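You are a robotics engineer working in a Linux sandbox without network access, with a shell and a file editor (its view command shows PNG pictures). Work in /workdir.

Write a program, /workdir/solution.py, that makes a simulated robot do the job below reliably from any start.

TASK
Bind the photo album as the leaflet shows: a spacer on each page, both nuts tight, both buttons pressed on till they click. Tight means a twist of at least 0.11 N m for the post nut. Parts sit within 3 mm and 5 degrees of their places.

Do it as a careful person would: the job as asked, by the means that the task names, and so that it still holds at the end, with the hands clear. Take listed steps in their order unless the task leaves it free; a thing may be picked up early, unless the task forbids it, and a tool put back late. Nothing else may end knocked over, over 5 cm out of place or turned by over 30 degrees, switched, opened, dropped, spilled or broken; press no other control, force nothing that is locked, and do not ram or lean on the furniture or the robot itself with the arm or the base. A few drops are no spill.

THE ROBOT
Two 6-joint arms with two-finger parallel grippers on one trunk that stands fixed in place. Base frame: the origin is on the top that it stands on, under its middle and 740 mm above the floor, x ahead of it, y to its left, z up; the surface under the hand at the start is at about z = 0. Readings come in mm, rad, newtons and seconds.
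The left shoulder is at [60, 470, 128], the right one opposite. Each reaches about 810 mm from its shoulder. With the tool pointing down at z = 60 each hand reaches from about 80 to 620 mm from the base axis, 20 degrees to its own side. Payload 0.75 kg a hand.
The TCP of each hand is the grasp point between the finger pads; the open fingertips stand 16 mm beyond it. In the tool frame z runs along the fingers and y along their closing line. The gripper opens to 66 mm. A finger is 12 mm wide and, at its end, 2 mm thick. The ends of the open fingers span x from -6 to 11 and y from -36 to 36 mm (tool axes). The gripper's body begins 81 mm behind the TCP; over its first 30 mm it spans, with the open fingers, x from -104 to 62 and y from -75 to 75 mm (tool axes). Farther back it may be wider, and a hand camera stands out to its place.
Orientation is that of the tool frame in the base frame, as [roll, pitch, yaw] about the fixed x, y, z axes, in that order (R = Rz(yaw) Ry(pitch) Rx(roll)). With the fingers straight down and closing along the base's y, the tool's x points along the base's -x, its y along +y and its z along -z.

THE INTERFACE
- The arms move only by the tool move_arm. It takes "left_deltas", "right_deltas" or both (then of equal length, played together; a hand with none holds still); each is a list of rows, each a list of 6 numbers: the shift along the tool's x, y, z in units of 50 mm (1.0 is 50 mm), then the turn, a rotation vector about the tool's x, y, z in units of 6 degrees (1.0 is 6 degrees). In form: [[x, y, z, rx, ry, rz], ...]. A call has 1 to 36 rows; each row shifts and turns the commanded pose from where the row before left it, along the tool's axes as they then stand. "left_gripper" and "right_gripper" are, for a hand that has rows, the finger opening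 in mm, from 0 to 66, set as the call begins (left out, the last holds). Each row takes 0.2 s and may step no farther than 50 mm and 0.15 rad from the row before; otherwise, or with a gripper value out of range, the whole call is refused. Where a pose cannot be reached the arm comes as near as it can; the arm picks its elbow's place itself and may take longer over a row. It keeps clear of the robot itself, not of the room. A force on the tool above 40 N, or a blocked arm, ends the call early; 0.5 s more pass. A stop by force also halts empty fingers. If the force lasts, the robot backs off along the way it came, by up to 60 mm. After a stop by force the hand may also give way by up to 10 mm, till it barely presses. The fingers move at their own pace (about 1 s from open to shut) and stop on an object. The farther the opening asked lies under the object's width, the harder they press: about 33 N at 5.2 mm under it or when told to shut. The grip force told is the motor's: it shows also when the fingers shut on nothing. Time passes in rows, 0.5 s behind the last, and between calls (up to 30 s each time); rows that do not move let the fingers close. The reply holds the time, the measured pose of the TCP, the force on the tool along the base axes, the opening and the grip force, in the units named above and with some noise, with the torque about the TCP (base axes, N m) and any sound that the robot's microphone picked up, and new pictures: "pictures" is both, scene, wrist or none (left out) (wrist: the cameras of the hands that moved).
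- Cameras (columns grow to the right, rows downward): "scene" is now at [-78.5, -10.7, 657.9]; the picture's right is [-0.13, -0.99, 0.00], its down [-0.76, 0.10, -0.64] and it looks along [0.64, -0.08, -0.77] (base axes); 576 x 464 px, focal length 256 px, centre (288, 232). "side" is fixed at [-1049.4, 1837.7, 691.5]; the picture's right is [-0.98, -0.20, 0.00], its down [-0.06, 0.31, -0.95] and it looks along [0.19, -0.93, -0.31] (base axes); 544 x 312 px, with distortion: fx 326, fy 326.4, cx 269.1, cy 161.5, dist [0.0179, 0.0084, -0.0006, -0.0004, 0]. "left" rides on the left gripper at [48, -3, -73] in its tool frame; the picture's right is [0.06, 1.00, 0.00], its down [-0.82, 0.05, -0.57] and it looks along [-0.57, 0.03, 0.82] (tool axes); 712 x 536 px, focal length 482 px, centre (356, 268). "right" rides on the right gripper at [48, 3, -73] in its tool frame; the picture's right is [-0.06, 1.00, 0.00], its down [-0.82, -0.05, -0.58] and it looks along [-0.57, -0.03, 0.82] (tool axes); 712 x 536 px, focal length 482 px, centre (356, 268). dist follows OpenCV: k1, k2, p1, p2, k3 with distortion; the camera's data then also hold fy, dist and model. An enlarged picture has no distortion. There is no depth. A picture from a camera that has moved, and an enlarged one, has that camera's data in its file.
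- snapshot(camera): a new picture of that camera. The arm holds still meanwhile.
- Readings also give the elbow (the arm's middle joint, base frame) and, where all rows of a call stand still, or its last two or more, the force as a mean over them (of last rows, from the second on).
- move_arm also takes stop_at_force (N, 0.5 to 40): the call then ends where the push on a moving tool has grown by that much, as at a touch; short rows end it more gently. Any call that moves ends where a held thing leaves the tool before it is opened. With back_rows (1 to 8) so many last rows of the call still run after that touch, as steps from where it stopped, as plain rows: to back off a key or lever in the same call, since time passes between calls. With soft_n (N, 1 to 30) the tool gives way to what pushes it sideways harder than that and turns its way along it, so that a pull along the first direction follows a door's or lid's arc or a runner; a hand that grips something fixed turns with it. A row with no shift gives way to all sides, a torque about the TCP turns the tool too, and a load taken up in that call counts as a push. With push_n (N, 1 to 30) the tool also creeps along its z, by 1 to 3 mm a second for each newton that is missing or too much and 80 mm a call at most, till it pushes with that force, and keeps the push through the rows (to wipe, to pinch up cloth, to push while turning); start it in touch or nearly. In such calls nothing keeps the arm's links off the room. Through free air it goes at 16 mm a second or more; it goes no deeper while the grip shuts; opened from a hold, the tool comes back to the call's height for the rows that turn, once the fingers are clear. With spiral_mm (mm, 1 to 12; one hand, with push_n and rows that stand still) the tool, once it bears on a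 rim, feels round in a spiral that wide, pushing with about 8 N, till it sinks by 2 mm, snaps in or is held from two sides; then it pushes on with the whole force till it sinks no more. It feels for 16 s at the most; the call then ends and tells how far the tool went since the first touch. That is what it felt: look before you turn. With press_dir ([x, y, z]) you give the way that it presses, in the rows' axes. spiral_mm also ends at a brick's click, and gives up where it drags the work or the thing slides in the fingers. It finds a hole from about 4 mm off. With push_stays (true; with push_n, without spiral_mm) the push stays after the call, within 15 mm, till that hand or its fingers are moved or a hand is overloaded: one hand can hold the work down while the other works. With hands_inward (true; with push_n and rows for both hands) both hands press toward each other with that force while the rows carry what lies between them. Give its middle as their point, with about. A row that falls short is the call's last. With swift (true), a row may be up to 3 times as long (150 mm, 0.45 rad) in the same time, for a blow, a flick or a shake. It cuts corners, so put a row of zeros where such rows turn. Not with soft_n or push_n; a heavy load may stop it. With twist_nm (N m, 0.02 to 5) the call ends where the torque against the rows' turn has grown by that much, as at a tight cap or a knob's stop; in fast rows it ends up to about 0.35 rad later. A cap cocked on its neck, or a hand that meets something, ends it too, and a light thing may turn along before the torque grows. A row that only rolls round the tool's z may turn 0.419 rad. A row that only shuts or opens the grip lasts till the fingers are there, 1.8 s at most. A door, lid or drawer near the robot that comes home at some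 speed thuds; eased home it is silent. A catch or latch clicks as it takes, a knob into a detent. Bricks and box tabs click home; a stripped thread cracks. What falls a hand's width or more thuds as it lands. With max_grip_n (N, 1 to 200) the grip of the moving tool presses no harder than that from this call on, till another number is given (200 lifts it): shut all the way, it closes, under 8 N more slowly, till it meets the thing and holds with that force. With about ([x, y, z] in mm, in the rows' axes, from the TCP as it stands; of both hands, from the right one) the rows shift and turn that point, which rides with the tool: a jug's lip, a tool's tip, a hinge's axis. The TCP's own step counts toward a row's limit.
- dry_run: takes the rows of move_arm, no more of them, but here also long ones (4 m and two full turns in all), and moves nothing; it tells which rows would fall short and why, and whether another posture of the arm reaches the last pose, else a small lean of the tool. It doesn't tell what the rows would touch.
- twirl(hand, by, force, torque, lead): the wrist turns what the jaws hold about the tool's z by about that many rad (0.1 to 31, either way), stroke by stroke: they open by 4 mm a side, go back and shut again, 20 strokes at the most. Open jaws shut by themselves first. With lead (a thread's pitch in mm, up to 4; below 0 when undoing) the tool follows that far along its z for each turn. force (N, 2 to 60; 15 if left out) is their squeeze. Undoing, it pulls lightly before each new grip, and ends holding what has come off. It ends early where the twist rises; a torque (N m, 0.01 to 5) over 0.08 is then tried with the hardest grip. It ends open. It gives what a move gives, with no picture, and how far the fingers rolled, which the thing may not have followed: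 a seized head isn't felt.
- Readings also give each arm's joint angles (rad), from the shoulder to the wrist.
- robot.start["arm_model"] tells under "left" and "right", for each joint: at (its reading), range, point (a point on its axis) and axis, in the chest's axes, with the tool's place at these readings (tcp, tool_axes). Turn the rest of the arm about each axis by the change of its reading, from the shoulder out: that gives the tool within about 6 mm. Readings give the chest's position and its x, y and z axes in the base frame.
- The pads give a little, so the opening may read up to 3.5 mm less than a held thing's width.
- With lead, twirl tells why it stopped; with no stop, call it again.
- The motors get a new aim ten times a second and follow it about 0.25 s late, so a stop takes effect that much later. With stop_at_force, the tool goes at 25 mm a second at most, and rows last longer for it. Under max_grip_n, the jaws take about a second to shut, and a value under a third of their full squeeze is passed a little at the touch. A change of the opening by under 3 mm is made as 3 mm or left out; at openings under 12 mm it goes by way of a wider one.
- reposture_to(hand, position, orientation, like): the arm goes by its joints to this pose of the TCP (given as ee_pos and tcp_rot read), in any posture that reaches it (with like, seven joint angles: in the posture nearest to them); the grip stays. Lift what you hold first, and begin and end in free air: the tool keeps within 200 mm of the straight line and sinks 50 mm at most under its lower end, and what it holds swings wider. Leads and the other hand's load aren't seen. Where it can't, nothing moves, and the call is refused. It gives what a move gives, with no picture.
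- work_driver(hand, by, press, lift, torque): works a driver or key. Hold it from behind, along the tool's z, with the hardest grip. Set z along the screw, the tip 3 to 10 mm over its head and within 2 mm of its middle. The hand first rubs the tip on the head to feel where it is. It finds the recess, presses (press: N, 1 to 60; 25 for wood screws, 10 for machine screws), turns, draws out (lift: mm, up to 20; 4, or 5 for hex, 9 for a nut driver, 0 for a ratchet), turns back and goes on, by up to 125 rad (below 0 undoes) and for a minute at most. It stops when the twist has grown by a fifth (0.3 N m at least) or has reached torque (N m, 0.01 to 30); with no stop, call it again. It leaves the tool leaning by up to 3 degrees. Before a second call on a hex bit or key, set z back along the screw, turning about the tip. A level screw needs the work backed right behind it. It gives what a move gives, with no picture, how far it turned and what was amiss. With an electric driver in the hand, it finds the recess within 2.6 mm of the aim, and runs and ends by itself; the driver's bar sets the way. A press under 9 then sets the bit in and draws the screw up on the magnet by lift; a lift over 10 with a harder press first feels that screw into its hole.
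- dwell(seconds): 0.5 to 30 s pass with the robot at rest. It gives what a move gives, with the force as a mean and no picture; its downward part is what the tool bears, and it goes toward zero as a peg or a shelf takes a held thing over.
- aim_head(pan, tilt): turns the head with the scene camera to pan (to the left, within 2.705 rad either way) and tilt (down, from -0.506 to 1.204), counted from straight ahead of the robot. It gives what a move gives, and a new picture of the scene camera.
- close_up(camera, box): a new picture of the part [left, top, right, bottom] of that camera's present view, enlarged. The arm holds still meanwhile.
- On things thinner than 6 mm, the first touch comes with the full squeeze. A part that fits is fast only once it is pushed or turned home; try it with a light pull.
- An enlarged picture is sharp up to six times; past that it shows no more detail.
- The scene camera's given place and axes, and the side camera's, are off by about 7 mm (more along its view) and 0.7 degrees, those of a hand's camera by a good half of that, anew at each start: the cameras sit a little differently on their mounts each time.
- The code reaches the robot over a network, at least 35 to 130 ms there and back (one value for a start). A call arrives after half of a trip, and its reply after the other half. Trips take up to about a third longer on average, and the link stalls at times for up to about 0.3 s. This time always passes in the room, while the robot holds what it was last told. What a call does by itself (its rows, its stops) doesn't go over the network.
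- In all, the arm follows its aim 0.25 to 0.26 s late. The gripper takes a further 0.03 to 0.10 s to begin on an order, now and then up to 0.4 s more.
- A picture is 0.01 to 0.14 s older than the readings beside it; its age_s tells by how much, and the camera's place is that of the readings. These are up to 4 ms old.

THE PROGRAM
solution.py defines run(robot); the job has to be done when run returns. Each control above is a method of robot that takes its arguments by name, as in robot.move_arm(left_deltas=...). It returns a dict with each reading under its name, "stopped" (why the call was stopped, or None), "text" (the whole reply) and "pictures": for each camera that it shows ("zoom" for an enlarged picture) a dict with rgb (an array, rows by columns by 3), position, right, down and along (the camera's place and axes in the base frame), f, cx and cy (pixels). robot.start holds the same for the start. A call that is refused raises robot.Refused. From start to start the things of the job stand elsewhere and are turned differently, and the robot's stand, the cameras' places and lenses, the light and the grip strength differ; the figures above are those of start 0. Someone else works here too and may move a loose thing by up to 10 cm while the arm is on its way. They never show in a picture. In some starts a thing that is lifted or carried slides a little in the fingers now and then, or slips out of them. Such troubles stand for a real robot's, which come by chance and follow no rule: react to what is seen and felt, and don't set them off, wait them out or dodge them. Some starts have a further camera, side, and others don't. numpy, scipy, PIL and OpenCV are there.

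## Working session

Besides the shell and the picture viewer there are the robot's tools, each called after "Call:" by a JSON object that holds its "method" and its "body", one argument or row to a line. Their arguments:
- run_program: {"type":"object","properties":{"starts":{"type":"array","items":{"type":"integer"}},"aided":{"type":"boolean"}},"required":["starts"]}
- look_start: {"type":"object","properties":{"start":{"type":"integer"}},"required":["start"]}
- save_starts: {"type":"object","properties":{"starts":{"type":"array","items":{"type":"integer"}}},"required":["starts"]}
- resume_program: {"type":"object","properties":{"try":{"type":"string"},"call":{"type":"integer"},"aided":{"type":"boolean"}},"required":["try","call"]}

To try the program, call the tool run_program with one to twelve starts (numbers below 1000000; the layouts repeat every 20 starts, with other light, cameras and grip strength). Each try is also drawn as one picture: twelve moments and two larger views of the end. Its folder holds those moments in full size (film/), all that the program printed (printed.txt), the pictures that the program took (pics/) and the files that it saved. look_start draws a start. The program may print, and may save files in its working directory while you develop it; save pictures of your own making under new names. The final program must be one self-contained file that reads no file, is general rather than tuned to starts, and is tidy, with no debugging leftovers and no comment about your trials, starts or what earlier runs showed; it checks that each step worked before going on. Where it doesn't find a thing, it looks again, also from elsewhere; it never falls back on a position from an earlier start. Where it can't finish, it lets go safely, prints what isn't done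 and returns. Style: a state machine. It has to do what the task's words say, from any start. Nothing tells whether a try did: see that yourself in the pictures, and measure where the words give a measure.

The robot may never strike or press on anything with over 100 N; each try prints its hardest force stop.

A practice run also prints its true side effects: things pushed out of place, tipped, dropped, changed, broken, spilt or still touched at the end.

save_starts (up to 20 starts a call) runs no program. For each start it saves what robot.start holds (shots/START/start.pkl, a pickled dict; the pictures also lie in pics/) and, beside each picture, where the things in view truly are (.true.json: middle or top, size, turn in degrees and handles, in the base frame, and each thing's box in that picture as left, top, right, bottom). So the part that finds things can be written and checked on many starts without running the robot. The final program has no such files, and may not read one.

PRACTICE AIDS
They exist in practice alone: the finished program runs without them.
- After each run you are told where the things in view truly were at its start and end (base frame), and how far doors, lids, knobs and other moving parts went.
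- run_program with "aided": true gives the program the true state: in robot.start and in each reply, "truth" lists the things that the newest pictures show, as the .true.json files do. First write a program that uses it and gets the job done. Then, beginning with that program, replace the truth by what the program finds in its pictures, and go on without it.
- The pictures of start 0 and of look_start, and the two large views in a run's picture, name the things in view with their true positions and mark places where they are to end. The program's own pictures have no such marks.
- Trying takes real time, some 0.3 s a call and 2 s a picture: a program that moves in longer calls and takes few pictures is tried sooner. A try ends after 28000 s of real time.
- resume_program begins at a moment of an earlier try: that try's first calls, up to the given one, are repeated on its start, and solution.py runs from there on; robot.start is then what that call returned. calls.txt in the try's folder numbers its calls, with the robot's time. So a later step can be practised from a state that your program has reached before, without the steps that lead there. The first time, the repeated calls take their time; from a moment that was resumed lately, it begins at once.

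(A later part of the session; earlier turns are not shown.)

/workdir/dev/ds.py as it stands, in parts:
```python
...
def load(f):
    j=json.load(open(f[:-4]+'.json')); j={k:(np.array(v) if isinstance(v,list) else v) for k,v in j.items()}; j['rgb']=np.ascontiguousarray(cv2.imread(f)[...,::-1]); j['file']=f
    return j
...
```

```bash
cd /workdir; cat src/20_shapes* src/30_vision*
```

```text
# ---------------------------------------------------------------- the things

COLOURS = {
    'white': (215, 207, 190), 'kraft': (155, 123, 82), 'brass': (208, 170, 76),
    'red': (166, 50, 52), 'orange': (210, 122, 45), 'yellow': (203, 160, 42), 'green': (87, 140, 72),
    'purple': (100, 65, 125), 'teal': (58, 146, 144),
}
PAGE_COLOURS = ('red', 'orange', 'yellow', 'green', 'purple')      # in the leaflet's order
HOLE_X, HOLE_Y = 60.0, 22.0     # the holes and posts, from the middle of a page
STUD_X, STUD_Y = 58.0, -11.0    # the studs, from the middle of the cover
BACK_Z, POST_Z = 22.0, 60.0     # heights of the back cover's face and of the post tips
COVER_Z, STUD_Z = 51.0, 55.5    # heights of the front cover's face on the pile and of its studs
BOARD_Z, RACK_Z = 8.0, 16.5     # heights of the boards and of the racks on them


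def edge_row(point, outward, span, white=False, facing=(-1, 1), key=False):
    """One place on an edge.

    outward leads off the thing's colour (off white, if white), span is half of the stretch that is
    read, and the edge shows while the sine at which it faces the camera lies within facing. Key
    places are those that fix where the thing is along its length.
    """
    return np.r_[point, outward, span * np.cross(outward, UP), white, facing, key]


def rectangle(x, y, z, half_x, half_y, sign=1, pitch=7.0, **kind):
    rows = []
    for side in (1, -1):
        for u in np.linspace(4 - half_x, half_x - 4, int(2 * half_x / pitch)):
            rows.append(edge_row((x + u, y + side * half_y, z), (0, side * sign, 0), 2.5, **kind))
        for v in np.linspace(4 - half_y, half_y - 4, max(3, int(2 * half_y / pitch))):
            rows.append(edge_row((x + side * half_x, y + v, z), (side * sign, 0, 0), 2.0, **kind))
    return rows


def circle(x, y, z, radius, count, sign=1, **kind):
    ways = [np.array([np.cos(a), np.sin(a), 0]) for a in np.arange(count) * 2 * np.pi / count]
    return [edge_row((x, y, z) + radius * way, sign * way, 0.12 * radius, **kind) for way in ways]


class Shape:
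    """The edges of a thing and its coloured face.

    The origin is the middle of that face, and shading tells how far its tone may differ at an edge.
    The edges of a glossy thing are told by hue alone.
    """

    def __init__(self, rows, covers, length, width, height, hole_y=HOLE_Y, shading=0.6, glossy=False):
        rows = np.array(rows)
        self.points, self.outward, self.span = rows[:, 0:3], rows[:, 3:6], rows[:, 6:9]
        self.white, self.facing, self.key = rows[:, 9] > 0, rows[:, 10:12], rows[:, 12] > 0
        self.covers, self.length, self.width, self.height = covers, length, width, height
        self.round, self.shading, self.glossy = length == width, shading, glossy
        self.holes = np.array([(0, 0, -height)] if self.round else [(x, hole_y, -height) for x in (-HOLE_X, HOLE_X)])
        x, y = np.meshgrid(np.arange(-84, 85, 2.0), np.arange(-28, 29, 2.0))
        inner = np.all([covers(x + dx, y + dy) for dx in (-1.5, 1.5) for dy in (-1.5, 1.5)], axis=0)
        self.face = np.c_[x[inner], y[inner], 0 * x[inner]]

    def distance(self, x, y):
        """How far points lie outside the outline."""
        if self.round:
            return np.hypot(x, y) - self.width / 2
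        return np.maximum(abs(x) - self.length / 2, abs(y) - self.width / 2)

    def beyond(self, pose, points):
        """How far points lie outside the outline of the thing at that pose."""
        local = apply(inv(pose), points)
        return self.distance(local[..., 0], local[..., 1])

    def stencil(self, yaw, u, v):
        """Weights on the grid u, v that tell the face, turned by yaw, from what is around it."""
        x, y = u * np.cos(yaw) + v * np.sin(yaw), v * np.cos(yaw) - u * np.sin(yaw)
        face = self.covers(x, y)
        rest = ~face & (self.distance(x, y) < 6)
        weights = face / face.sum() - rest / rest.sum()
        for hole_x, hole_y, _ in self.holes if self.key.any() and not self.round else ():
            from_hole = np.hypot(x - hole_x, y - hole_y)
            hole, rim = from_hole < 3, (from_hole > 4) & (from_hole < 6.5)
            weights += 0.15 * (rim / rim.sum() - hole / hole.sum())
        return weights.astype(np.float32)


def within(x, y, half_x, half_y):
    return (abs(x) <= half_x) & (abs(y) <= half_y)


def punched(half_width, hole_y):
    rows = rectangle(0, 0, 0, 85, half_width, pitch=5, facing=(-1, 0.08))
    for side in (1, -1):
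        rows += circle(side * HOLE_X, hole_y, 0, 3.0, 24, sign=-1, facing=(-1, 0.1), key=True)
    return rows


def photos():
    rows = []
    for x in (-54, 0, 54):
        rows += rectangle(x, -6.5, 3, 24, 18.5, pitch=9, white=True)
        rows += rectangle(x, -6.5, 3, 22.5, 17, pitch=9, sign=-1, white=True)
    return rows


BACK = Shape(rectangle(0, 0, 0, 85, 29, pitch=5), lambda x, y: within(x, y, 85, 29), 170, 58, 4.0, shading=0.3)
PAGE = Shape(punched(29, HOLE_Y) + photos(),
             lambda x, y: within(x, y, 85, 29) & ~within(x, y + 6.5, 78, 18.5), 170, 58, 2.0)
COVER = Shape(punched(29, HOLE_Y) + rectangle(0, -7, 0, 32, 12, pitch=4, white=True),
              lambda x, y: within(x, y, 85, 29) & ~within(x, y + 7, 32, 12), 170, 58, 4.0)
SPACER = Shape(punched(7, 0), lambda x, y: within(x, y, 85, 7), 170, 14, 3.0, hole_y=0.0)
NUT = Shape(circle(0, 0, 0, 9.75, 36) + circle(0, 0, -10, 9.75, 36, facing=(0.2, 1))
            + circle(0, 0, 0, 2.7, 16, sign=-1, key=True),
            lambda x, y: (np.hypot(x, y) <= 10) & (np.hypot(x, y) > 2.7), 20, 20, 13.0)
BUTTON = Shape(circle(0, 0, 0, 12.6, 48, facing=(-1, 0)) + circle(0, 0, -4, 12.55, 48, facing=(0, 0.56))
               + circle(0, 0, -10.3, 9, 32, facing=(0.62, 1)),
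               lambda x, y: np.hypot(x, y) <= 13, 26, 26, 10.3, glossy=True)

# ---------------------------------------------------------------- seeing

def tone(rgb):
    """Colours as two logarithmic ratios and a lightly weighted brightness."""
    log = np.log(np.asarray(rgb, np.float32) + 12)
    return np.stack([log[..., 0] - log[..., 1], log[..., 2] - log[..., 1], 0.35 * log.mean(-1)], -1)


def colour_name(seen):
    """The sheets' colour that a tone is nearest to; the bright ones are told apart by hue alone."""
    hues = {name: tone(COLOURS[name])[:2] for name in PAGE_COLOURS + ('teal',)}
    if norm(seen[:2] - tone(COLOURS['kraft'])[:2]) < 0.27:
        return 'kraft'
    return max(hues, key=lambda name: seen[:2] @ hues[name] / norm(hues[name]))


def camera_pose(picture):
    axes = np.c_[picture['right'], picture['down'], picture['along']]
    return pose_of(picture['position'], nearest_rotation(axes))


class View:
    """A picture with the pose of its camera, its colour cast and the parts that the fingers hide."""

    def __init__(self, picture, pose, cast=np.zeros(3)):
        self.rgb = np.asarray(picture['rgb'], np.float32)
        self.pose, self.cast, self.focal = pose, cast, float(picture['f'])
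        self.centre = np.array([picture['cx'], picture['cy']], float) - 0.5
        self.clear = np.ones(self.rgb.shape[:2], np.float32)

    def project(self, points):
        local = apply(inv(self.pose), points)
        return self.centre + self.focal * local[..., :2] / np.maximum(local[..., 2:], 1.0)

    @staticmethod
    def read(image, pixels):
        grid = np.clip(pixels, -9, 9999).reshape(len(pixels), -1, 2).astype(np.float32)
        values = cv2.remap(image, grid, None, cv2.INTER_LINEAR)
        return values.reshape(pixels.shape[:-1] + image.shape[2:])

    def shows(self, pixels):
        return self.read(self.clear, pixels) > 0.99

    def hide(self, points):
        outline = cv2.convexHull(self.project(points).round().astype(np.int32))
        cv2.fillConvexPoly(self.clear, outline, 0)

    def expected(self, colour):
        return tone(COLOURS[colour]) + self.cast

    def tone_at(self, points):
        """The middling tone at those of the points that show, or None."""
        pixels = self.project(points)
        pixels = pixels[self.shows(pixels)]
        return tone(np.median(self.read(self.rgb, pixels), 0)) if len(pixels) > 5 else None


@dataclass
class Sighting:
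    pose: np.ndarray
    support: float = 0.0        # share of the edges in view that were found where they belong
    count: int = 0              # how many these are
    keys: float = 0.0           # that share among the key edges
    colour: str = None          # the sheets' colour that is nearest to its face's
    information: np.ndarray = None

    def sure(self, support=0.65, count=25):
        return self.support >= support and self.count >= count


def trace_edges(view, shape, pose, ink, radius):
    """Looks across each edge of the shape, radius pixels either way.

    Gives the rows in view, for each the pixel of its edge and the normal there, and which were found.
    """
    points = apply(pose, shape.points)
    outward, span = shape.outward @ pose[:3, :3].T, shape.span @ pose[:3, :3].T
    to_eye = view.pose[:3, 3] - points
    facing = (outward * to_eye).sum(1) / norm(to_eye, axis=1)
    pixels = view.project(points)
    along = view.project(points + span) - pixels
    rows = np.flatnonzero((facing >= shape.facing[:, 0]) & (facing <= shape.facing[:, 1])
                          & view.shows(pixels + along) & view.shows(pixels - along))
    if len(rows) == 0:
        return rows, pixels[rows], pixels[rows], rows > 0
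    pixels, along = pixels[rows], along[rows]
    normal = along[:, ::-1] * (-1, 1) / norm(along, axis=1)[:, None]
    normal *= np.sign(((view.project(points[rows] + 0.1 * outward[rows]) - pixels) * normal).sum(1))[:, None]
    offsets = np.arange(-radius - 3, radius + 3.01, 0.5)
    lines = pixels[:, None] + offsets[:, None] * normal[:, None]
    profile = np.median(view.read(view.rgb, lines[:, :, None] + np.linspace(-1, 1, 7)[:, None] * along[:, None, None]), 2)
    inks = np.where(shape.white[rows, None], view.expected('white'), ink)
    if shape.glossy:
        signal = 300 * profile / (profile.sum(2, keepdims=True) + 10)
        foreign = 0.6 * norm((tone(profile) - inks[:, None])[..., :2], axis=2)
    else:
        signal, foreign = profile ** 2 / 255, norm(tone(profile) - inks[:, None], axis=2)
    slope = norm(gaussian_filter1d(signal, 1.6, axis=1, order=1), axis=2)
    inner, outer = np.roll(foreign, 4, 1), np.roll(foreign, -4, 1)
    visible = view.shows(lines)
    score = slope * np.exp(-(inner / 0.35) ** 2 - 0.5 * (offsets / radius) ** 2) * (outer > inner + 0.02)
    score *= (slope >= np.roll(slope, 1, 1)) & (slope > np.roll(slope, -1, 1))
    score *= np.roll(visible, 5, 1) & np.roll(visible, -5, 1) & (abs(offsets) <= radius)
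    each, best = np.arange(len(rows)), score.argmax(1).clip(1, len(offsets) - 2)
    before, peak, after = (slope[each, best + k] for k in (-1, 0, 1))
    offset = offsets[best] - 0.15 + 0.25 * (before - after) / np.minimum(before - 2 * peak + after, -1e-6)
    found = (score[each, best] > 0.8) & (inner[each, best] < shape.shading)
    return rows, pixels + offset[:, None] * normal, normal, found


def edge_errors(view, pose, points, pixels, normals):
    """Distances in pixels of the projected points from their edges, and their slopes by a step of the pose."""
    to_camera = inv(view.pose) @ pose
    local = apply(to_camera, points)
    depth = np.maximum(local[:, 2:], 1.0)
    errors = ((view.centre + view.focal * local[:, :2] / depth - pixels) * normals).sum(1)
    pull = np.c_[normals, -(normals * local[:, :2] / depth).sum(1)] * view.focal / depth @ to_camera[:3, :3]
    return errors, np.c_[pull, np.cross(points, pull)]


def fit_shape(views, shape, colour, guess, sigma, reach=3.0):
    """Fits the shape's edges to the views, from a guess that is good to about reach mm."""
    pose = guess
    widest = np.clip(reach * views[0].focal / norm(guess[:3, 3] - views[0].pose[:3, 3]), 3, 60)
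    for radius in [widest] + [widest * 0.6 ** k for k in range(7) if widest * 0.6 ** k > 3] + [3, 2.5]:
        inks = [(view, view.tone_at(apply(pose, shape.face))) for view in views]
        inks = [(view, ink) for view, ink in inks if ink is not None]
        traces = [(view, *trace_edges(view, shape, pose, view.expected(colour) if shape.glossy else ink, radius))
                  for view, ink in inks]
        if sum(trace[4].sum() for trace in traces) < 10:
            return Sighting(guess)
        keys = np.concatenate([shape.key[trace[1]] for trace in traces])
        found = np.concatenate([trace[4] for trace in traces])
        for scale in np.maximum(radius / np.array([2, 3, 5, 8, 8]), 0.4):
            parts = [edge_errors(view, pose, shape.points[rows], pixels, normals) for view, rows, pixels, normals, _ in traces]
            errors, slopes = (np.concatenate(part) for part in zip(*parts))
            weights = found * (1 + keys) / (scale ** 2 + errors ** 2)
            information = slopes.T @ (slopes * weights[:, None])
            pull = slopes.T @ (weights * errors) + step_between(guess, pose) / sigma ** 2
            pose = pose @ step_pose(-np.linalg.solve(information + np.diag(sigma ** -2), pull))
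    good = found & (abs(errors) < (1.2 if len(views) == 1 else 1.8))
    return Sighting(pose, good.mean(), good.sum(), good[keys].mean() if keys.any() else 1.0,
                    colour_name(np.mean([ink - view.cast for view, ink in inks], 0)), information)


def best_fit(views, shape, colour, guesses, sigma, reach):
    """The best of the fits from several guesses."""
    best = Sighting(np.eye(4))
    for guess in guesses:
        best = max(best, fit_shape(views, shape, colour, guess, sigma, reach), key=lambda fit: fit.support * fit.count)
        if best.sure(0.9):
            break
    return best


def propose(views, shape, colour, low, high, z, yaws, most=1, least=0.1, ignored=()):
    """Poses at height z, between the corners low and high, where the thing's colour has its outline.

    least is the lowest score that counts; ignored lists shapes with their poses, on which nothing is sought.
    """
    cell = 1.0 if shape.round else 1.5
    reach = int((np.hypot(shape.length, shape.width) / 2 + 6) / cell)
    xs, ys = (np.arange(low[i] - reach * cell, high[i] + reach * cell, cell) for i in (0, 1))
    grid = np.stack(np.meshgrid(xs, ys, [z], indexing='ij'), -1)[:, :, 0]
    likeness, seen = np.zeros(grid.shape[:2], np.float32), np.zeros(grid.shape[:2], bool)
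    for view in views:
        pixels = view.project(grid)
        blur = max(0.3, 0.5 * cell * view.focal / norm(view.pose[:3, 3] - grid.mean((0, 1))))
        shows = view.shows(pixels)
        tones = tone(view.read(cv2.GaussianBlur(view.rgb, (0, 0), blur), pixels)[shows])
        foreign = norm(tones - view.expected(colour), axis=1) / (0.2 if colour in ('kraft', 'white') else 0.4)
        likeness[shows] = np.maximum(likeness[shows], np.exp(-foreign ** 2))
        seen |= shows
    likeness[~seen] = 0.2
    for other, pose in ignored:
        likeness[other.beyond(pose, grid) < 5] = 0
    u, v = cell * np.mgrid[-reach:reach + 1, -reach:reach + 1]
    scores = [cv2.filter2D(likeness, -1, shape.stencil(yaw, u, v))[reach:-reach, reach:-reach] for yaw in yaws]
    best, which = np.max(scores, 0), np.argmax(scores, 0)
    grid, proposals = grid[reach:-reach, reach:-reach], []
    while len(proposals) < most and best.max() > least:
        at = np.unravel_index(best.argmax(), best.shape)
        proposals.append(level(grid[at], yaws[which[at]]))
        best[shape.beyond(proposals[-1], grid) < 8] = 0
    return proposals


def clutter(view, points):
    """For each row of points on a surface, how much its tones differ from the commonest one."""
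    pixels = view.project(points)
    tones, shows = tone(view.read(cv2.GaussianBlur(view.rgb, (0, 0), 1.0), pixels)), view.shows(pixels)
    if not shows.any():
        return np.ones(len(points))
    return np.sqrt(np.where(shows, ((tones - np.median(tones[shows], 0)) ** 2).sum(-1), 0.1).mean(1))
```

```bash
cd /workdir; cat src/60_scout*; cat dev/wrap.py dev/build.sh
```

```text
# ---------------------------------------------------------------- the leaflet

@dataclass
class Part:
    name: str
    shape: Shape
    colour: str
    seat: np.ndarray            # where it belongs, in the back cover's frame
    place: np.ndarray = None    # where it was last seen or put
    fast: bool = False          # whether it has been turned tight or has clicked
    pushes: int = 0             # how often the fingertips have pushed it down
    grasps: tuple = ()          # the tool's yaws at which it has been tried


def leaflet():
    """The parts in the order in which the leaflet mounts them."""
    parts, top = [], 0.0
    for colour in PAGE_COLOURS:
        parts.append(Part('the %s page' % colour, PAGE, colour, shift(z=top + PAGE.height)))
        top += PAGE.height + SPACER.height
        parts.append(Part('the spacer on the %s page' % colour, SPACER, 'kraft', shift(0, HOLE_Y, top)))
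    top += COVER.height
    parts.append(Part('the front cover', COVER, 'teal', shift(z=top)))
    for name, end in (('left', -1), ('right', 1)):
        parts.append(Part('the %s nut' % name, NUT, 'brass', shift(end * HOLE_X, HOLE_Y, top + NUT.height)))
    for colour, end in (('red', -1), ('yellow', 1)):
        parts.append(Part('the %s button' % colour, BUTTON, colour, shift(end * STUD_X, STUD_Y, top + BUTTON.height)))
    return parts


# ---------------------------------------------------------------- finding things

TABLE = np.array([[20.0, -560.0], [510.0, 560.0]])      # corners of the part of the table that is searched
ALL_ROUND = np.arange(0, 360, 5) * DEG
# Views of the back cover: along it, across it and above it, then the tool's turns about x, y and z in degrees.
CALIBRATION_VIEWS = ((90, 0, 125, 0, 0, 0), (95, -10, 135, 0, 0, 40), (95, 0, 110, 0, -17, 0), (85, -25, 135, 0, 17, 0),
                     (90, 0, 115, 17, 0, 0), (90, 0, 115, -17, 0, 0), (60, -45, 150, 0, 0, 90), (90, 10, 135, 0, 0, -35),
                     (70, 10, 85, 0, 0, 0))
# Views of the table: distance from the arm's foot, height, lean and bearings, the last two in degrees.
SWEEP = ((390, 250, 10, (-68, -45, -22, 0)), (260, 290, 15, (-15, -50, -85)), (200, 240, 30, (-100, -60, -20, 15)))
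TILTS = [turn(*tilt * np.array([np.cos(way), np.sin(way)])) for tilt, count in ((0.45, 6), (0.9, 8), (1.45, 8))
         for way in np.arange(count) * 2 * np.pi / count]


class Scout:
    """Keeps the two arms out of each other's way, and finds the album and the loose parts."""

    def __init__(self, robot):
        self.robot = robot
        self.arms = [Arm(robot, hand) for hand in ('left', 'right')]
        self.album = None       # the pose of the back cover
        self.views = []         # the last sweep of the table
        self.vacated = []       # shapes and poses in that sweep that have been dealt with
        self.mounted = []

    def use(self, arm):
        """Gives the work to this arm; the other one goes out of its way."""
        if arm is not self.arm:
            self.arm.park()
            arm.take(self.arm.reply)
            self.arm = arm
        return arm

    def end_of(self, arm):
        """The end of the album that is nearer to the arm, as the sign of its x."""
        return 1 if apply(inv(self.album), arm.foot)[0] > 0 else -1

    def arm_for(self, part):
        """The arm that mounts a nut or a button."""
        return min(self.arms, key=lambda arm: arm.distance(self.album @ part.seat))

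    def along(self, arm, pose, position):
        """A tool pose at the position in a sheet's frame, from which the camera looks along the sheet."""
        end = self.end_of(arm)
        return pose @ pointing_down(np.multiply(position, (end, 1, 1)), 0 if end > 0 else np.pi)

    def sheet_grasp(self, arm, shape, pose):
        """The fingers take a sheet by its long edges and reach a little under it."""
        return self.along(arm, pose, (48, 0, PAD[2] - shape.height - 3.5))

    # ------------------------------------------------------------ the album

    def views_of_the_middle(self):
        """Views that may show the album, each with the spread of its camera's errors."""
        for arm in self.arms:
            self.use(arm).park()
        picture = self.robot.aim_head(pan=0.0, tilt=0.9)['pictures']['scene']
        yield View(picture, camera_pose(picture)), spread(5, 0.1, 0.05, 5)
        for arm in self.arms[::-1]:
            for bearing in (-56, -46, -66):
                yield self.use(arm).look(arm.around(bearing * DEG, 450, 170), grip=OPEN), spread(10, 10, 6, 6)

    def find_album(self):
        for view, sigma in self.views_of_the_middle():
            guesses = propose([view], BACK, 'white', (180, -200), (500, 200), BACK_Z, ALL_ROUND[:36] - np.pi, 3)
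            fit = best_fit([view], BACK, 'white', guesses, sigma, 8)
            D('album', fit.support, fit.count, fit.pose[:3, 3], yaw_of(fit.pose) / DEG)  #D
            if fit.sure(0.8, 55):
                self.album = level(np.r_[fit.pose[:2, 3], BACK_Z], yaw_of(fit.pose))
                return
        raise Setback('the back cover is not to be seen')

    def calibrate_arm(self, arm):
        """Learns the arm's errors from views of the back cover; gives the last view."""
        records, casts, album = [], [], self.album
        for *position, x, y, z in CALIBRATION_VIEWS:
            goal = self.along(arm, album, position) @ turn(z=-arm.side * z * DEG) @ turn(x * DEG, y * DEG)
            view = self.use(arm).look(goal, grip=OPEN)
            guesses = propose([view], BACK, 'white', album[:2, 3] - 60, album[:2, 3] + 60, BACK_Z,
                              yaw_of(album) + np.arange(-9, 10, 3) * DEG, 2)
            fit = best_fit([view], BACK, 'white', guesses, spread(10, 10, 6, 6), 4 if len(records) > 2 else 12)
            D(arm.hand, 'back', fit.support, fit.count, fmt(step_between(album, fit.pose)))  #D
            if fit.sure(0.75, 55):
                covariance = inv(fit.information + 1e-6 * np.eye(6)) + np.diag(spread(0.06, 0.06, 0.04, 0.04) ** 2)
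                records.append((arm.angles, inv(view.pose) @ fit.pose, np.linalg.cholesky(inv(covariance)).T))
                casts.append(view.tone_at(apply(fit.pose, BACK.face)) - tone(COLOURS['white']))
                arm.calibration.fit(records, album)
        if len(records) >= 5:
            records = [record for record, misfit in zip(records, arm.calibration.fit(records, album)) if misfit < 12]
        if len(records) < 5:
            raise Setback('the views of the back cover do not agree')
        misfit = arm.calibration.fit(records, album)  #D
        D('calib', misfit, np.degrees(arm.calibration.numbers[:6]), arm.calibration.numbers[16:19], np.median(casts, 0))  #D
        arm.calibration.fit(records, album)
        arm.cast = np.median(casts, 0) * (1, 1, 0)
        view.pose = arm.calibration.camera(arm.angles)
        return view

    def face_posts(self, views):
        """Turns the album's frame so that the posts stand at its positive y."""
        def strangeness(album):
            posts = [apply(album, [(x, HOLE_Y, z) for z in range(14, 36, 2)]) for x in (-HOLE_X, HOLE_X)]
            tones = [view.tone_at(post) for view in views for post in posts]
            return np.mean([1.0 if seen is None else norm((seen - tone(COLOURS['brass']))[:2]) for seen in tones])

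        D('posts', strangeness(self.album), strangeness(self.album @ turn(z=np.pi)))  #D
        self.album = min((self.album, self.album @ turn(z=np.pi)), key=strangeness)

    def follow_album(self, part, pose, share):
        """Moves the album's frame toward where a mounted sheet is seen."""
        step = step_between(self.album, levelled(pose) @ inv(part.seat))
        self.album = self.album @ step_pose(share * step * (1, 1, 0, 0, 0, 1))

    # ------------------------------------------------------------ the loose parts

    def sweep(self, offset=0.0):
        """Looks over the whole table with both hands."""
        self.views, self.vacated = [], [(BACK, self.album)]
        for arm in sorted(self.arms, key=lambda arm: arm is not self.arm):
            for distance, z, lean, bearings in SWEEP:
                for bearing in bearings:
                    goal = arm.around((bearing - offset) * DEG, distance, z, lean * DEG)
                    self.views.append(self.use(arm).look(goal, grip=OPEN))

    def swept_places(self, part):
        shape = part.shape
        z = shape.height + (2 if shape.round else RACK_Z)
        return propose(self.views, shape, part.colour, *TABLE, z, [0] if shape.round else ALL_ROUND, 3, 0.25, self.vacated)

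    def places_around(self, part, place):
        """Looks round a place from which the part has gone."""
        shape, arm = part.shape, self.use(min(self.arms, key=lambda arm: arm.distance(place)))
        distance, bearing = np.clip(arm.distance(place) - 30, 200, 390), arm.side * arm.bearing(place)
        views = [arm.look(arm.around(bearing + side / distance, distance, 230, 15 * DEG), grip=OPEN) for side in (-90, 0, 90)]
        low, high = np.clip([place[:2, 3] - 150, place[:2, 3] + 150], *TABLE)
        for z in (2, COVER_Z) if shape.round else (RACK_Z, 2, COVER_Z):
            ignored = [(done.shape, self.album @ done.seat) for done in self.mounted if done.shape.round or z < COVER_Z]
            yield from propose(views, shape, part.colour, low, high, z + shape.height, [0] if shape.round else ALL_ROUND,
                               2, 0.25, ignored)

    def places(self, part):
        """Where the part may lie, the likeliest place first; looks farther afield as the places run out."""
        if part.place is not None:
            if apart(part.place, self.album) > 100:
                yield part.place
            yield from self.places_around(part, part.place)
        for offset in (None, 0, 12):
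            if offset is not None:
                self.sweep(offset)
            for rank, place in enumerate(self.swept_places(part)):
                self.vacated.append((part.shape, place))
                yield place
                if rank == 0 and offset is None:
                    yield from self.places_around(part, place)

    def find(self, part):
        """Finds the part and leaves the arm that is to take it above it; gives the view from there."""
        for place in self.places(part):
            fit, view = (self.examine_round if part.shape.round else self.examine_sheet)(part, place)
            D('examine', part.name, place[:3, 3], '->', fit.support, fit.count, fit.keys, fit.colour, fit.pose[:3, 3], tilt_of(fit.pose) / DEG, yaw_of(fit.pose) / DEG)  #D
            mounted = any(done.shape is part.shape and norm((fit.pose - self.album @ done.seat)[:3, 3]) < 4.5 + 8 * done.shape.round
                          for done in self.mounted)
            if self.believes(part, fit) and not mounted:
                part.place = fit.pose if tilt_of(fit.pose) > (8 if part.shape.round else 2) * DEG else levelled(fit.pose)
                return view
        return None

    @staticmethod
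    def believes(part, fit):
        if part.shape.round:
            return fit.sure(0.7, 25)
        return fit.sure(0.65, 40) and fit.keys > 0.3 and fit.colour == part.colour

    def examine_sheet(self, part, place):
        shape = part.shape
        options = [(arm, pose, self.sheet_grasp(arm, shape, pose)) for arm in self.arms
                   for pose in [levelled(place)] + [levelled(place) @ turn(z=np.pi)] * (shape is SPACER)]
        options = [(arm.distance(grasp) + 60 * abs(arm.twist_at(grasp)), arm, pose, grasp) for arm, pose, grasp in options
                   if arm.reaches(grasp) and arm.reaches(shift(z=40) @ grasp)]
        if not options:
            return Sighting(place), None
        _, arm, place, grasp = min(options, key=lambda option: option[0])
        view = self.use(arm).look(arm.raised(grasp, max(grasp[2, 3] + 75, 100)) @ shift(8), grip=OPEN)
        guesses = (guess for z in (place[2, 3], BOARD_Z + shape.height, shape.height)
                   for guess in propose([view], shape, part.colour, place[:2, 3] - 14, place[:2, 3] + 14, z,
                                        yaw_of(place) + np.arange(-8, 9, 2) * DEG))
        fit = best_fit([view], shape, part.colour, guesses, spread(3, 5, 3, 3), 4)
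        if self.believes(part, fit):
            view = arm.look(shift(z=28) @ self.sheet_grasp(arm, shape, fit.pose), grip=shape.width + 12)
            fit = fit_shape([view], shape, part.colour, fit.pose, spread(2, 1, 0.5, 1), 2)
        return fit, view

    def examine_round(self, part, place):
        """Looks from both sides and from above, since one view does not tell how the thing leans."""
        shape, arm = part.shape, self.arm_for(part)
        if arm.distance(place) > 530:
            arm = min(self.arms, key=lambda arm: arm.distance(place))
        goals = [arm.upright(place[:3, 3]) @ turn(x=lean) @ shift(z=-height) for lean, height in ((0.6, 115), (-0.6, 115), (0, 90))]
        views = [self.use(arm).look(goal, grip=OPEN) for goal in goals if arm.reaches(goal)]
        if not views:
            return Sighting(place), None
        levels = (0, BOARD_Z, RACK_Z + 3) if place[2, 3] < 45 else (place[2, 3] - shape.height, BACK_Z)
        flat = [guess for z in levels
                for guess in propose(views, shape, part.colour, place[:2, 3] - 20, place[:2, 3] + 20, z + shape.height, [0])]
        leaning = [guess @ shift(z=-4) @ tilt @ shift(z=4) for guess in flat[:2] for tilt in TILTS]
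        return best_fit(views, shape, part.colour, flat + leaning, spread(5, 5, 15, 1), 5), views[-1]

    def free_spot(self):
        """A bare spot on the table that both hands reach, as the working hand sees it now."""
        spots = np.array([(x, y, 0) for x in np.arange(self.album[0, 3] - 130, 130, -20) for y in (0, -25, 25)])
        arm, middle = self.arm, pose_of(spots.mean(0))
        view = arm.look(arm.around(arm.side * arm.bearing(middle), arm.distance(middle) - 50, 230))
        disc = [radius * np.array([np.cos(way), np.sin(way), 0]) for radius in range(0, 46, 5) for way in ALL_ROUND[::3]]
        stretch = [max(each.distance(pose_of(spot)) for each in self.arms) for spot in spots]
        cost = clutter(view, spots[:, None] + disc) + 0.002 * np.maximum(np.array(stretch) - 505, 0)
        D('spot', cost, spots[cost.argmin()])  #D
        return spots[cost.argmin()]

# ---- development wrapper
import pickle as _pk, traceback as _tb, time as _time
np.set_printoptions(precision=2,suppress=True,linewidth=220)
_LOG=open('dbg.txt','w'); _CALLS=[]
def D(*a): print('[%d]'%len(_CALLS),*[round(x,2) if isinstance(x,(float,np.floating)) else x for x in a],file=_LOG,flush=True)
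def fmt(s): return np.r_[s[:3],np.degrees(s[3:])]
class _Spy:
    def __init__(s,r): s._r=r; s.start=r.start; s.Refused=r.Refused; s.last=r.start
    def __getattr__(s,n):
        f=getattr(s._r,n)
        def g(**k):
            r=f(**k); s.last=r
            _CALLS.append((n,k,{a:b for a,b in r.items() if a!='pictures'}))
            odd={a:b for a,b in r.items() if not a.startswith(('left','right','chest','head')) and a not in('clock','text','pictures','truth') and b is not None}
            if odd: D('  reply',n,odd)
            return r
        return g
_run=run
def run(robot):
    try: _run(_Spy(robot))
    except Exception: D(_tb.format_exc()); print(_tb.format_exc()[-700:])
    finally: _pk.dump(_CALLS,open('calls.pkl','wb'))
#!/bin/sh
# dev/build.sh [final]
cd /workdir
if [ "$1" = final ]; then cat src/[1-7]*.py | grep -v '  #D$' > solution.py; else cat src/[1-7]*.py dev/wrap.py > solution.py; fi
python3 -m py_compile solution.py && wc -l solution.py
```

```bash
cd /workdir; ls runs | tail -12; ls runs/023_start0; cat dev/r13.py; python3 - <<'E'
import pickle,glob,re,collections
c=collections.Counter()
ex={}
for f in glob.glob('runs/02[23]_*/calls.pkl'):
    for n,k,r in pickle.load(open(f,'rb')):
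        if n!='move_arm': continue
        t=r['text']
        t=t.split('clock')[0]
        key=re.sub(r'[-\d.]+','#',t)[:400]
        c[key]+=1; ex[key]=(k.keys(),r['text'][:700])
for k,v in c.most_common(30): print(v,k.replace('\n',' | '))
E
```

```text
021_start17
021_start3
021_start8
022_start18
023_start0
023_start101
023_start106
023_start11
023_start15
023_start17
023_start3
023_start8
calls.pkl
calls.txt
dbg.txt
film
film.png
pics
printed.txt
solution.py
import pickle,sys,numpy as np
np.set_printoptions(precision=1,suppress=True,linewidth=220)
run,s,hand,a,b=sys.argv[1],int(sys.argv[2]),sys.argv[3],int(sys.argv[4]),int(sys.argv[5]); names=sys.argv[6].split(',') if len(sys.argv)>6 else []
C=pickle.load(open('runs/%s_start%d/calls.pkl'%(run,s),'rb'))
for i,(n,k,r) in enumerate(C):
    if a<=i+1<=b and hand+'_ee_pos' in r:
        rows=np.array(k.get(hand+'_deltas',np.zeros((0,6))))
        o={x.replace(hand+'_',''):(round(y,1) if isinstance(y,float) else y) for x,y in k.items() if 'deltas' not in x}
        tr=[(t['name'][:6],*[int(v) for v in t['centre']],int(t['yaw']),t['tilt']) for t in r.get('truth') or [] if any(x in t['name'] for x in names)]
        print(i+1,len(rows),rows.sum(0)*np.repeat([50,6],3),o,'->',r[hand+'_ee_pos'],'F',r[hand+'_wrist_force'],'w',r[hand+'_gripper_width'],r[hand+'_gripper_force'],(r.get('stopped') or '')[:50],*tr)
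6028 
```

```bash
cd /workdir; python3 - <<'E'
import pickle,glob,re,collections
c=collections.Counter()
ex={}
for f in glob.glob('runs/0*_*/calls.pkl'):
    try: C=pickle.load(open(f,'rb'))
    except Exception: continue
    for x in C:
        n,k,r=x[:3]
        if n!='move_arm' or not isinstance(r,dict): continue
        t=r['text']
        t=' | '.join(l for l in t.split('\n') if not re.match(r'(clock|left_|right_|chest|head pan|pictures)',l))
        key=re.sub(r'[-\d.]+','#',t)[:260]
        c[key]+=1; ex[key]=(list(k.keys()),r['stopped'],t[:900])
for k,v in c.most_common(30): print(v,ex[k]); print()
E
```

```text
5067 (['left_deltas'], None, "left joints allow a turn about the tool's z of: [3.491, -2.443]")

3354 (['right_deltas'], None, "right joints allow a turn about the tool's z of: [2.269, -3.665]")

30 (['left_deltas'], None, "left hand out of reach, approached as far as the arm can: row 2 (row 2: the arm would meet the robot's body; short by 4.0 mm and 0.0 rad) | left joints allow a turn about the tool's z of: [0.0, -0.698]")

14 (['left_deltas'], None, "left hand out of reach, approached as far as the arm can: row 1 (row 1: the arm is stretched; short by 8.0 mm and 0.0 rad) | left joints allow a turn about the tool's z of: [2.443, -3.665]")

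13 (['left_deltas', 'pictures', 'left_gripper'], None, "left hand out of reach, approached as far as the arm can: row 1 (row 1: joint 5 at its end (1 is at the shoulder); short by 15.0 mm and 0.07 rad) | left joints allow a turn about the tool's z of: [3.316, -2.618]")

10 (['left_deltas', 'twist_nm', 'push_n', 'about'], 'stopped in row 9 (left hand): the torque grew by the amount asked; the commanded pose is now the measured one', "left joints allow a turn about the tool's z of: [5.411, -0.524] | stopped in row 9 (left hand): the torque grew by the amount asked; the commanded pose is now the measured one")

7 (['left_deltas'], 'stopped in row 1 (left hand): the held thing left the tool; the commanded pose is now the measured one', "left joints allow a turn about the tool's z of: [2.269, -3.665] | stopped in row 1 (left hand): the held thing left the tool; the commanded pose is now the measured one")

4 (['right_deltas'], 'stopped in row 3 (right hand): the held thing left the tool; the commanded pose is now the measured one', "right joints allow a turn about the tool's z of: [3.84, -2.269] | stopped in row 3 (right hand): the held thing left the tool; the commanded pose is now the measured one")

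3 (['left_deltas'], None, "left joints allow a turn about the tool's z of: [4.014, -1.92] | stops so far: 1, the hardest at 54 N")

3 (['right_deltas', 'right_gripper'], None, "right hand out of reach, approached as far as the arm can: row 1 (row 1: the arm would meet the robot's body; short by 3.0 mm and 0.052 rad) | right joints allow a turn about the tool's z of: [0.0, -0.349]")

1 (['left_deltas', 'pictures', 'left_gripper'], 'stopped in row 12 (left hand): the force on the tool passed its limit at 54 N (the readings are from after the stop); the commanded pose is now the measured one', "left joints allow a turn about the tool's z of: [2.269, -3.665] | stops so far: 1, the hardest at 54 N | stopped in row 12 (left hand): the force on the tool passed its limit at 54 N (the readings are from after the stop); the commanded pose is now the measured one")

1 (['right_deltas'], None, "right joints allow a turn about the tool's z of: [2.094, -3.84] | heard: snap")

1 (['right_deltas', 'twist_nm', 'push_n', 'about'], 'stopped in row 12 (right hand): the torque grew by the amount asked; the commanded pose is now the measured one', "right joints allow a turn about the tool's z of: [2.618, -3.491] | stopped in row 12 (right hand): the torque grew by the amount asked; the commanded pose is now the measured one")
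```

```bash
cd /workdir; cat runs/023_start106/printed.txt | tail -20; grep -n -A14 "LOCATE the left nut" runs/023_start106/dbg.txt | cut -c1-230 | head -50; echo; cat runs/023_start15/printed.txt | tail; grep -B8 "have not taken" runs/023_start15/dbg.txt | cut -c1-200 | tail -14
```

```text
the green page, pick: stopped in row 3 (right hand): the held thing left the tool; the commanded pose is now the measured one
the left nut, pick: out of reach
the left nut, pick: out of reach
the left nut, pick: a place is out of the reach of the left hand
the left nut, pick: a place is out of the reach of the left hand
the left nut, pick: a place is out of the reach of the left hand
the left nut, pick: out of reach
the left nut, pick: a place is out of the reach of the left hand
the left nut, pick: a place is out of the reach of the left hand
the left nut, pick: out of reach
Not done: the left nut, the right nut, the red button, the yellow button.
232:[387] == LOCATE the left nut clock 589.9
233-[391] examine the left nut [161. 360.  15.] -> 0.9 107 1.0 yellow [160.13 360.89  15.78] 2.06 -0.57
234-[391] == PICK the left nut clock 605.9
235-[392]   reply dry_run {'every row is in reach': ''}
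236-[392] grasp [0.24 0.24 0.27 0.28 0.29 0.3  0.29 0.26 0.23 0.18 0.19 0.2  0.23 0.26 0.28 0.31 0.32 0.31 0.29 0.57 0.58 0.64 0.76 0.76 0.82 0.96 0.97 1.03] 9 [132.59   0.  ]
237-[398] SETBACK out of reach
238-[398] == RECOVER the left nut clock 614.9
239-[399] == CHECK the left nut clock 616.2
240-[401] seat 0.29 19 0.31 teal [ 0.28  1.41  6.84  0.18 -0.07  0.  ]
241-[402] seat 0.29 18 0.44 teal [ 0.5  -2.29  5.69  0.11 -0.06  0.  ]
242:[402] == LOCATE the left nut clock 621.7
243-[405] examine the left nut [160.13 360.89  15.78] -> 0.92 111 1.0 yellow [160.16 361.12  16.51] 4.59 -2.07
244-[405] == PICK the left nut clock 631.0
245-[410]   reply dry_run {'every row is in reach': ''}
246-[410] grasp [0.53 0.24 0.27 0.28 0.29 0.3  0.29 0.26 0.53 0.48 0.48 0.2  0.23 0.26 0.28 0.31 0.32 0.31 0.59 0.87 0.88 0.93 1.06 1.06 1.12 1.26 1.27 1.33] 7 [98.29  0.  ]
247-[414] SETBACK out of reach
248-[414] == RECOVER the left nut clock 639.3
249-[415] == CHECK the left nut clock 640.7
250-[417] seat 0.28 18 0.12 teal [-1.43  0.73  2.57  0.09 -0.18 -0.  ]
251-[418] seat 0.19 12 0.38 teal [ 0.3  -1.45  3.26 -0.    0.14 -0.  ]
252:[418] == LOCATE the left nut clock 646.4
253-[421] examine the left nut [160.16 361.12  16.51] -> 0.9 110 1.0 yellow [160.07 361.01  16.54] 1.8 -0.59
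254-[421] == PICK the left nut clock 655.7
255-[422]   reply dry_run {'every row is in reach': ''}
256-[422] grasp [0.53 0.23 0.26 0.28 0.29 0.3  0.58 0.56 0.83 0.47 0.47 0.19 0.22 0.26 0.28 0.3  0.62 0.6  0.89 0.86 0.87 1.23 1.05 1.05 1.41 1.26 1.26 1.62] 11 [166.99   0.  ]
257-[424] SETBACK a place is out of the reach of the left hand
258-[424] == RECOVER the left nut clock 661.3
259-[425] == CHECK the left nut clock 662.7
260-[426] seat 0.29 19 0.19 teal [-1.86  0.67  3.59  0.09 -0.31  0.  ]
261-[427] seat 0.21 13 0.25 teal [ 0.91 -2.54  4.92  0.13  0.01 -0.  ]
262:[427] == LOCATE the left nut clock 667.5
263-[430] examine the left nut [160.07 361.01  16.54] -> 0.9 100 1.0 yellow [160.17 361.11  16.71] 2.55 0.15
264-[430] == PICK the left nut clock 676.9
265-[431]   reply dry_run {'every row is in reach': ''}
266-[431] grasp [0.85 0.56 0.58 0.28 0.29 0.3  0.6  0.58 0.84 0.51 0.8  0.52 0.55 0.27 0.28 0.31 0.62 0.62 0.91 0.9  1.2  1.25 1.09 1.38 1.43 1.3  1.59 1.64] 13 [201.42   0.  ]
267-[433] SETBACK a place is out of the reach of the left hand
268-[433] == RECOVER the left nut clock 681.9
269-[434] == CHECK the left nut clock 683.2
270-[435] seat 0.28 18 0.19 teal [-0.93  0.84  1.51 -0.07 -0.08  0.  ]
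271-[436] seat 0.15 9 0.19 teal [-0.18 -1.83  0.18 -0.07 -0.09 -0.  ]
272:[436] == LOCATE the left nut clock 689.5
273-[439] examine the left nut [160.17 361.11  16.71] -> 0.9 97 1.0 yellow [159.92 361.46  17.12] 2.75 0.03
274-[439] == PICK the left nut clock 699.0
275-[440]   reply dry_run {'every row is in reach': ''}
276-[440] grasp [0.86 0.87 0.88 0.58 0.59 0.3  0.6  0.58 0.84 0.51 0.81 0.52 0.85 0.56 0.58 0.3  0.62 0.62 0.91 0.9  1.2  1.25 1.09 1.39 1.43 1.3  1.6  1.64] 5 [63.93  0.  ]
277-[442] SETBACK a place is out of the reach of the left hand
278-[442] == RECOVER the left nut clock 706.1
279-[443] == CHECK the left nut clock 707.5
280-[444] seat 0.31 20 0.25 teal [-0.97  1.22  2.97  0.02 -0.29  0.  ]
281-[445] seat 0.27 17 0.31 teal [-0.4  -2.25  5.72 -0.09  0.06  0.  ]

the green page, pick: stopped in row 3 (right hand): the held thing left the tool; the commanded pose is now the measured one
the right nut, pick: the fingers have not taken it
the right nut, tighten: the fingers do not come down beside it
the right nut, run_down: the fingers do not come down beside it
the right nut, run_down: the fingers do not come down beside it
the right nut, run_down: the fingers do not come down beside it
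the right nut, run_down: the fingers do not come down beside it
Not done: the right nut, the red button, the yellow button.
[519] seat 0.85 53 1.0 yellow [ 0.2  -0.47 -0.69 -0.08  0.14 -0.  ]
[519] == LOCATE the right nut clock 842.0
[522] examine the right nut [119. 200.  15.] -> 0.72 92 1.0 kraft [119.98 199.6   13.81] 3.5 -0.09
[522] == PICK the right nut clock 853.0
[523]   reply dry_run {'every row is in reach': ''}
[523] grasp [0.35 0.32 0.29 0.26 0.25 0.25 0.26 0.29 0.3  0.32 0.31 0.29 0.28 0.26 0.25 0.26 0.28 0.31 0.34 0.71 0.7  0.69 0.89 0.88 0.87 1.1  1.09 1.08] 5 [33.8  0. ]
[531] down [ 0.85 -1.27 -1.34] False
[532] shut 15.7 0.1 [ 0.91 -1.27 -1.85]
[532] SETBACK the fingers have not taken it
```

```bash
cd /workdir; grep -h "shut" runs/023_*/dbg.txt | awk '{print $3}' | sort -n | uniq -c | awk '{printf "%s:%s ",$2,$1}'; echo; grep -h " cover " runs/023_*/dbg.txt | grep -v "==" | grep -v examine | head; ls runs/023_start101/pics | tail -30 | tr '\n' ' '
```

```text
13.0:3 13.1:1 13.2:11 13.3:4 13.4:13 13.5:2 13.6:8 15.6:1 15.7:1 18.6:1 18.8:1 18.9:1 19.0:2 19.1:3 19.2:1 54.4:1 54.8:1 54.9:1 55.0:2 55.4:1 55.5:1 57.0:5 57.1:2 57.2:1 57.3:6 57.4:26 57.5:1 57.6:13 
[555] cover 0.93 25 1.0 [-0.23 -0.34 -0.2   0.05 -0.1   0.19]
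[734] cover 0.2 16 0.16 [ 1.41  0.98 -0.74  0.06  0.57 -0.25]
[902] cover 0.0 0 0.0 [ 0. -0.  0.  0.  0.  0.]
[705] cover 1.0 27 1.0 [-0.51 -0.32 -0.2   0.08 -0.08 -0.14]
[406] cover 0.99 79 0.96 [-0.2   0.   -0.81 -0.21  0.13 -0.14]
[588] cover 0.69 55 0.46 [-0.33  0.27  0.07 -0.27  0.03 -0.14]
947_left.json 947_left.png 960_left.json 960_left.png 963_left.json 963_left.png 970_left.json 970_left.png 981_left.json 981_left.png 982_left.json 982_left.png 983_left.json 983_left.png 984_left.json 984_left.png 985_left.json 985_left.png 986_left.json 986_left.png 988_left.json 988_left.png 989_left.json 989_left.png 991_left.json 991_left.png 992_left.json 992_left.png 993_left.json 993_left.png 
```

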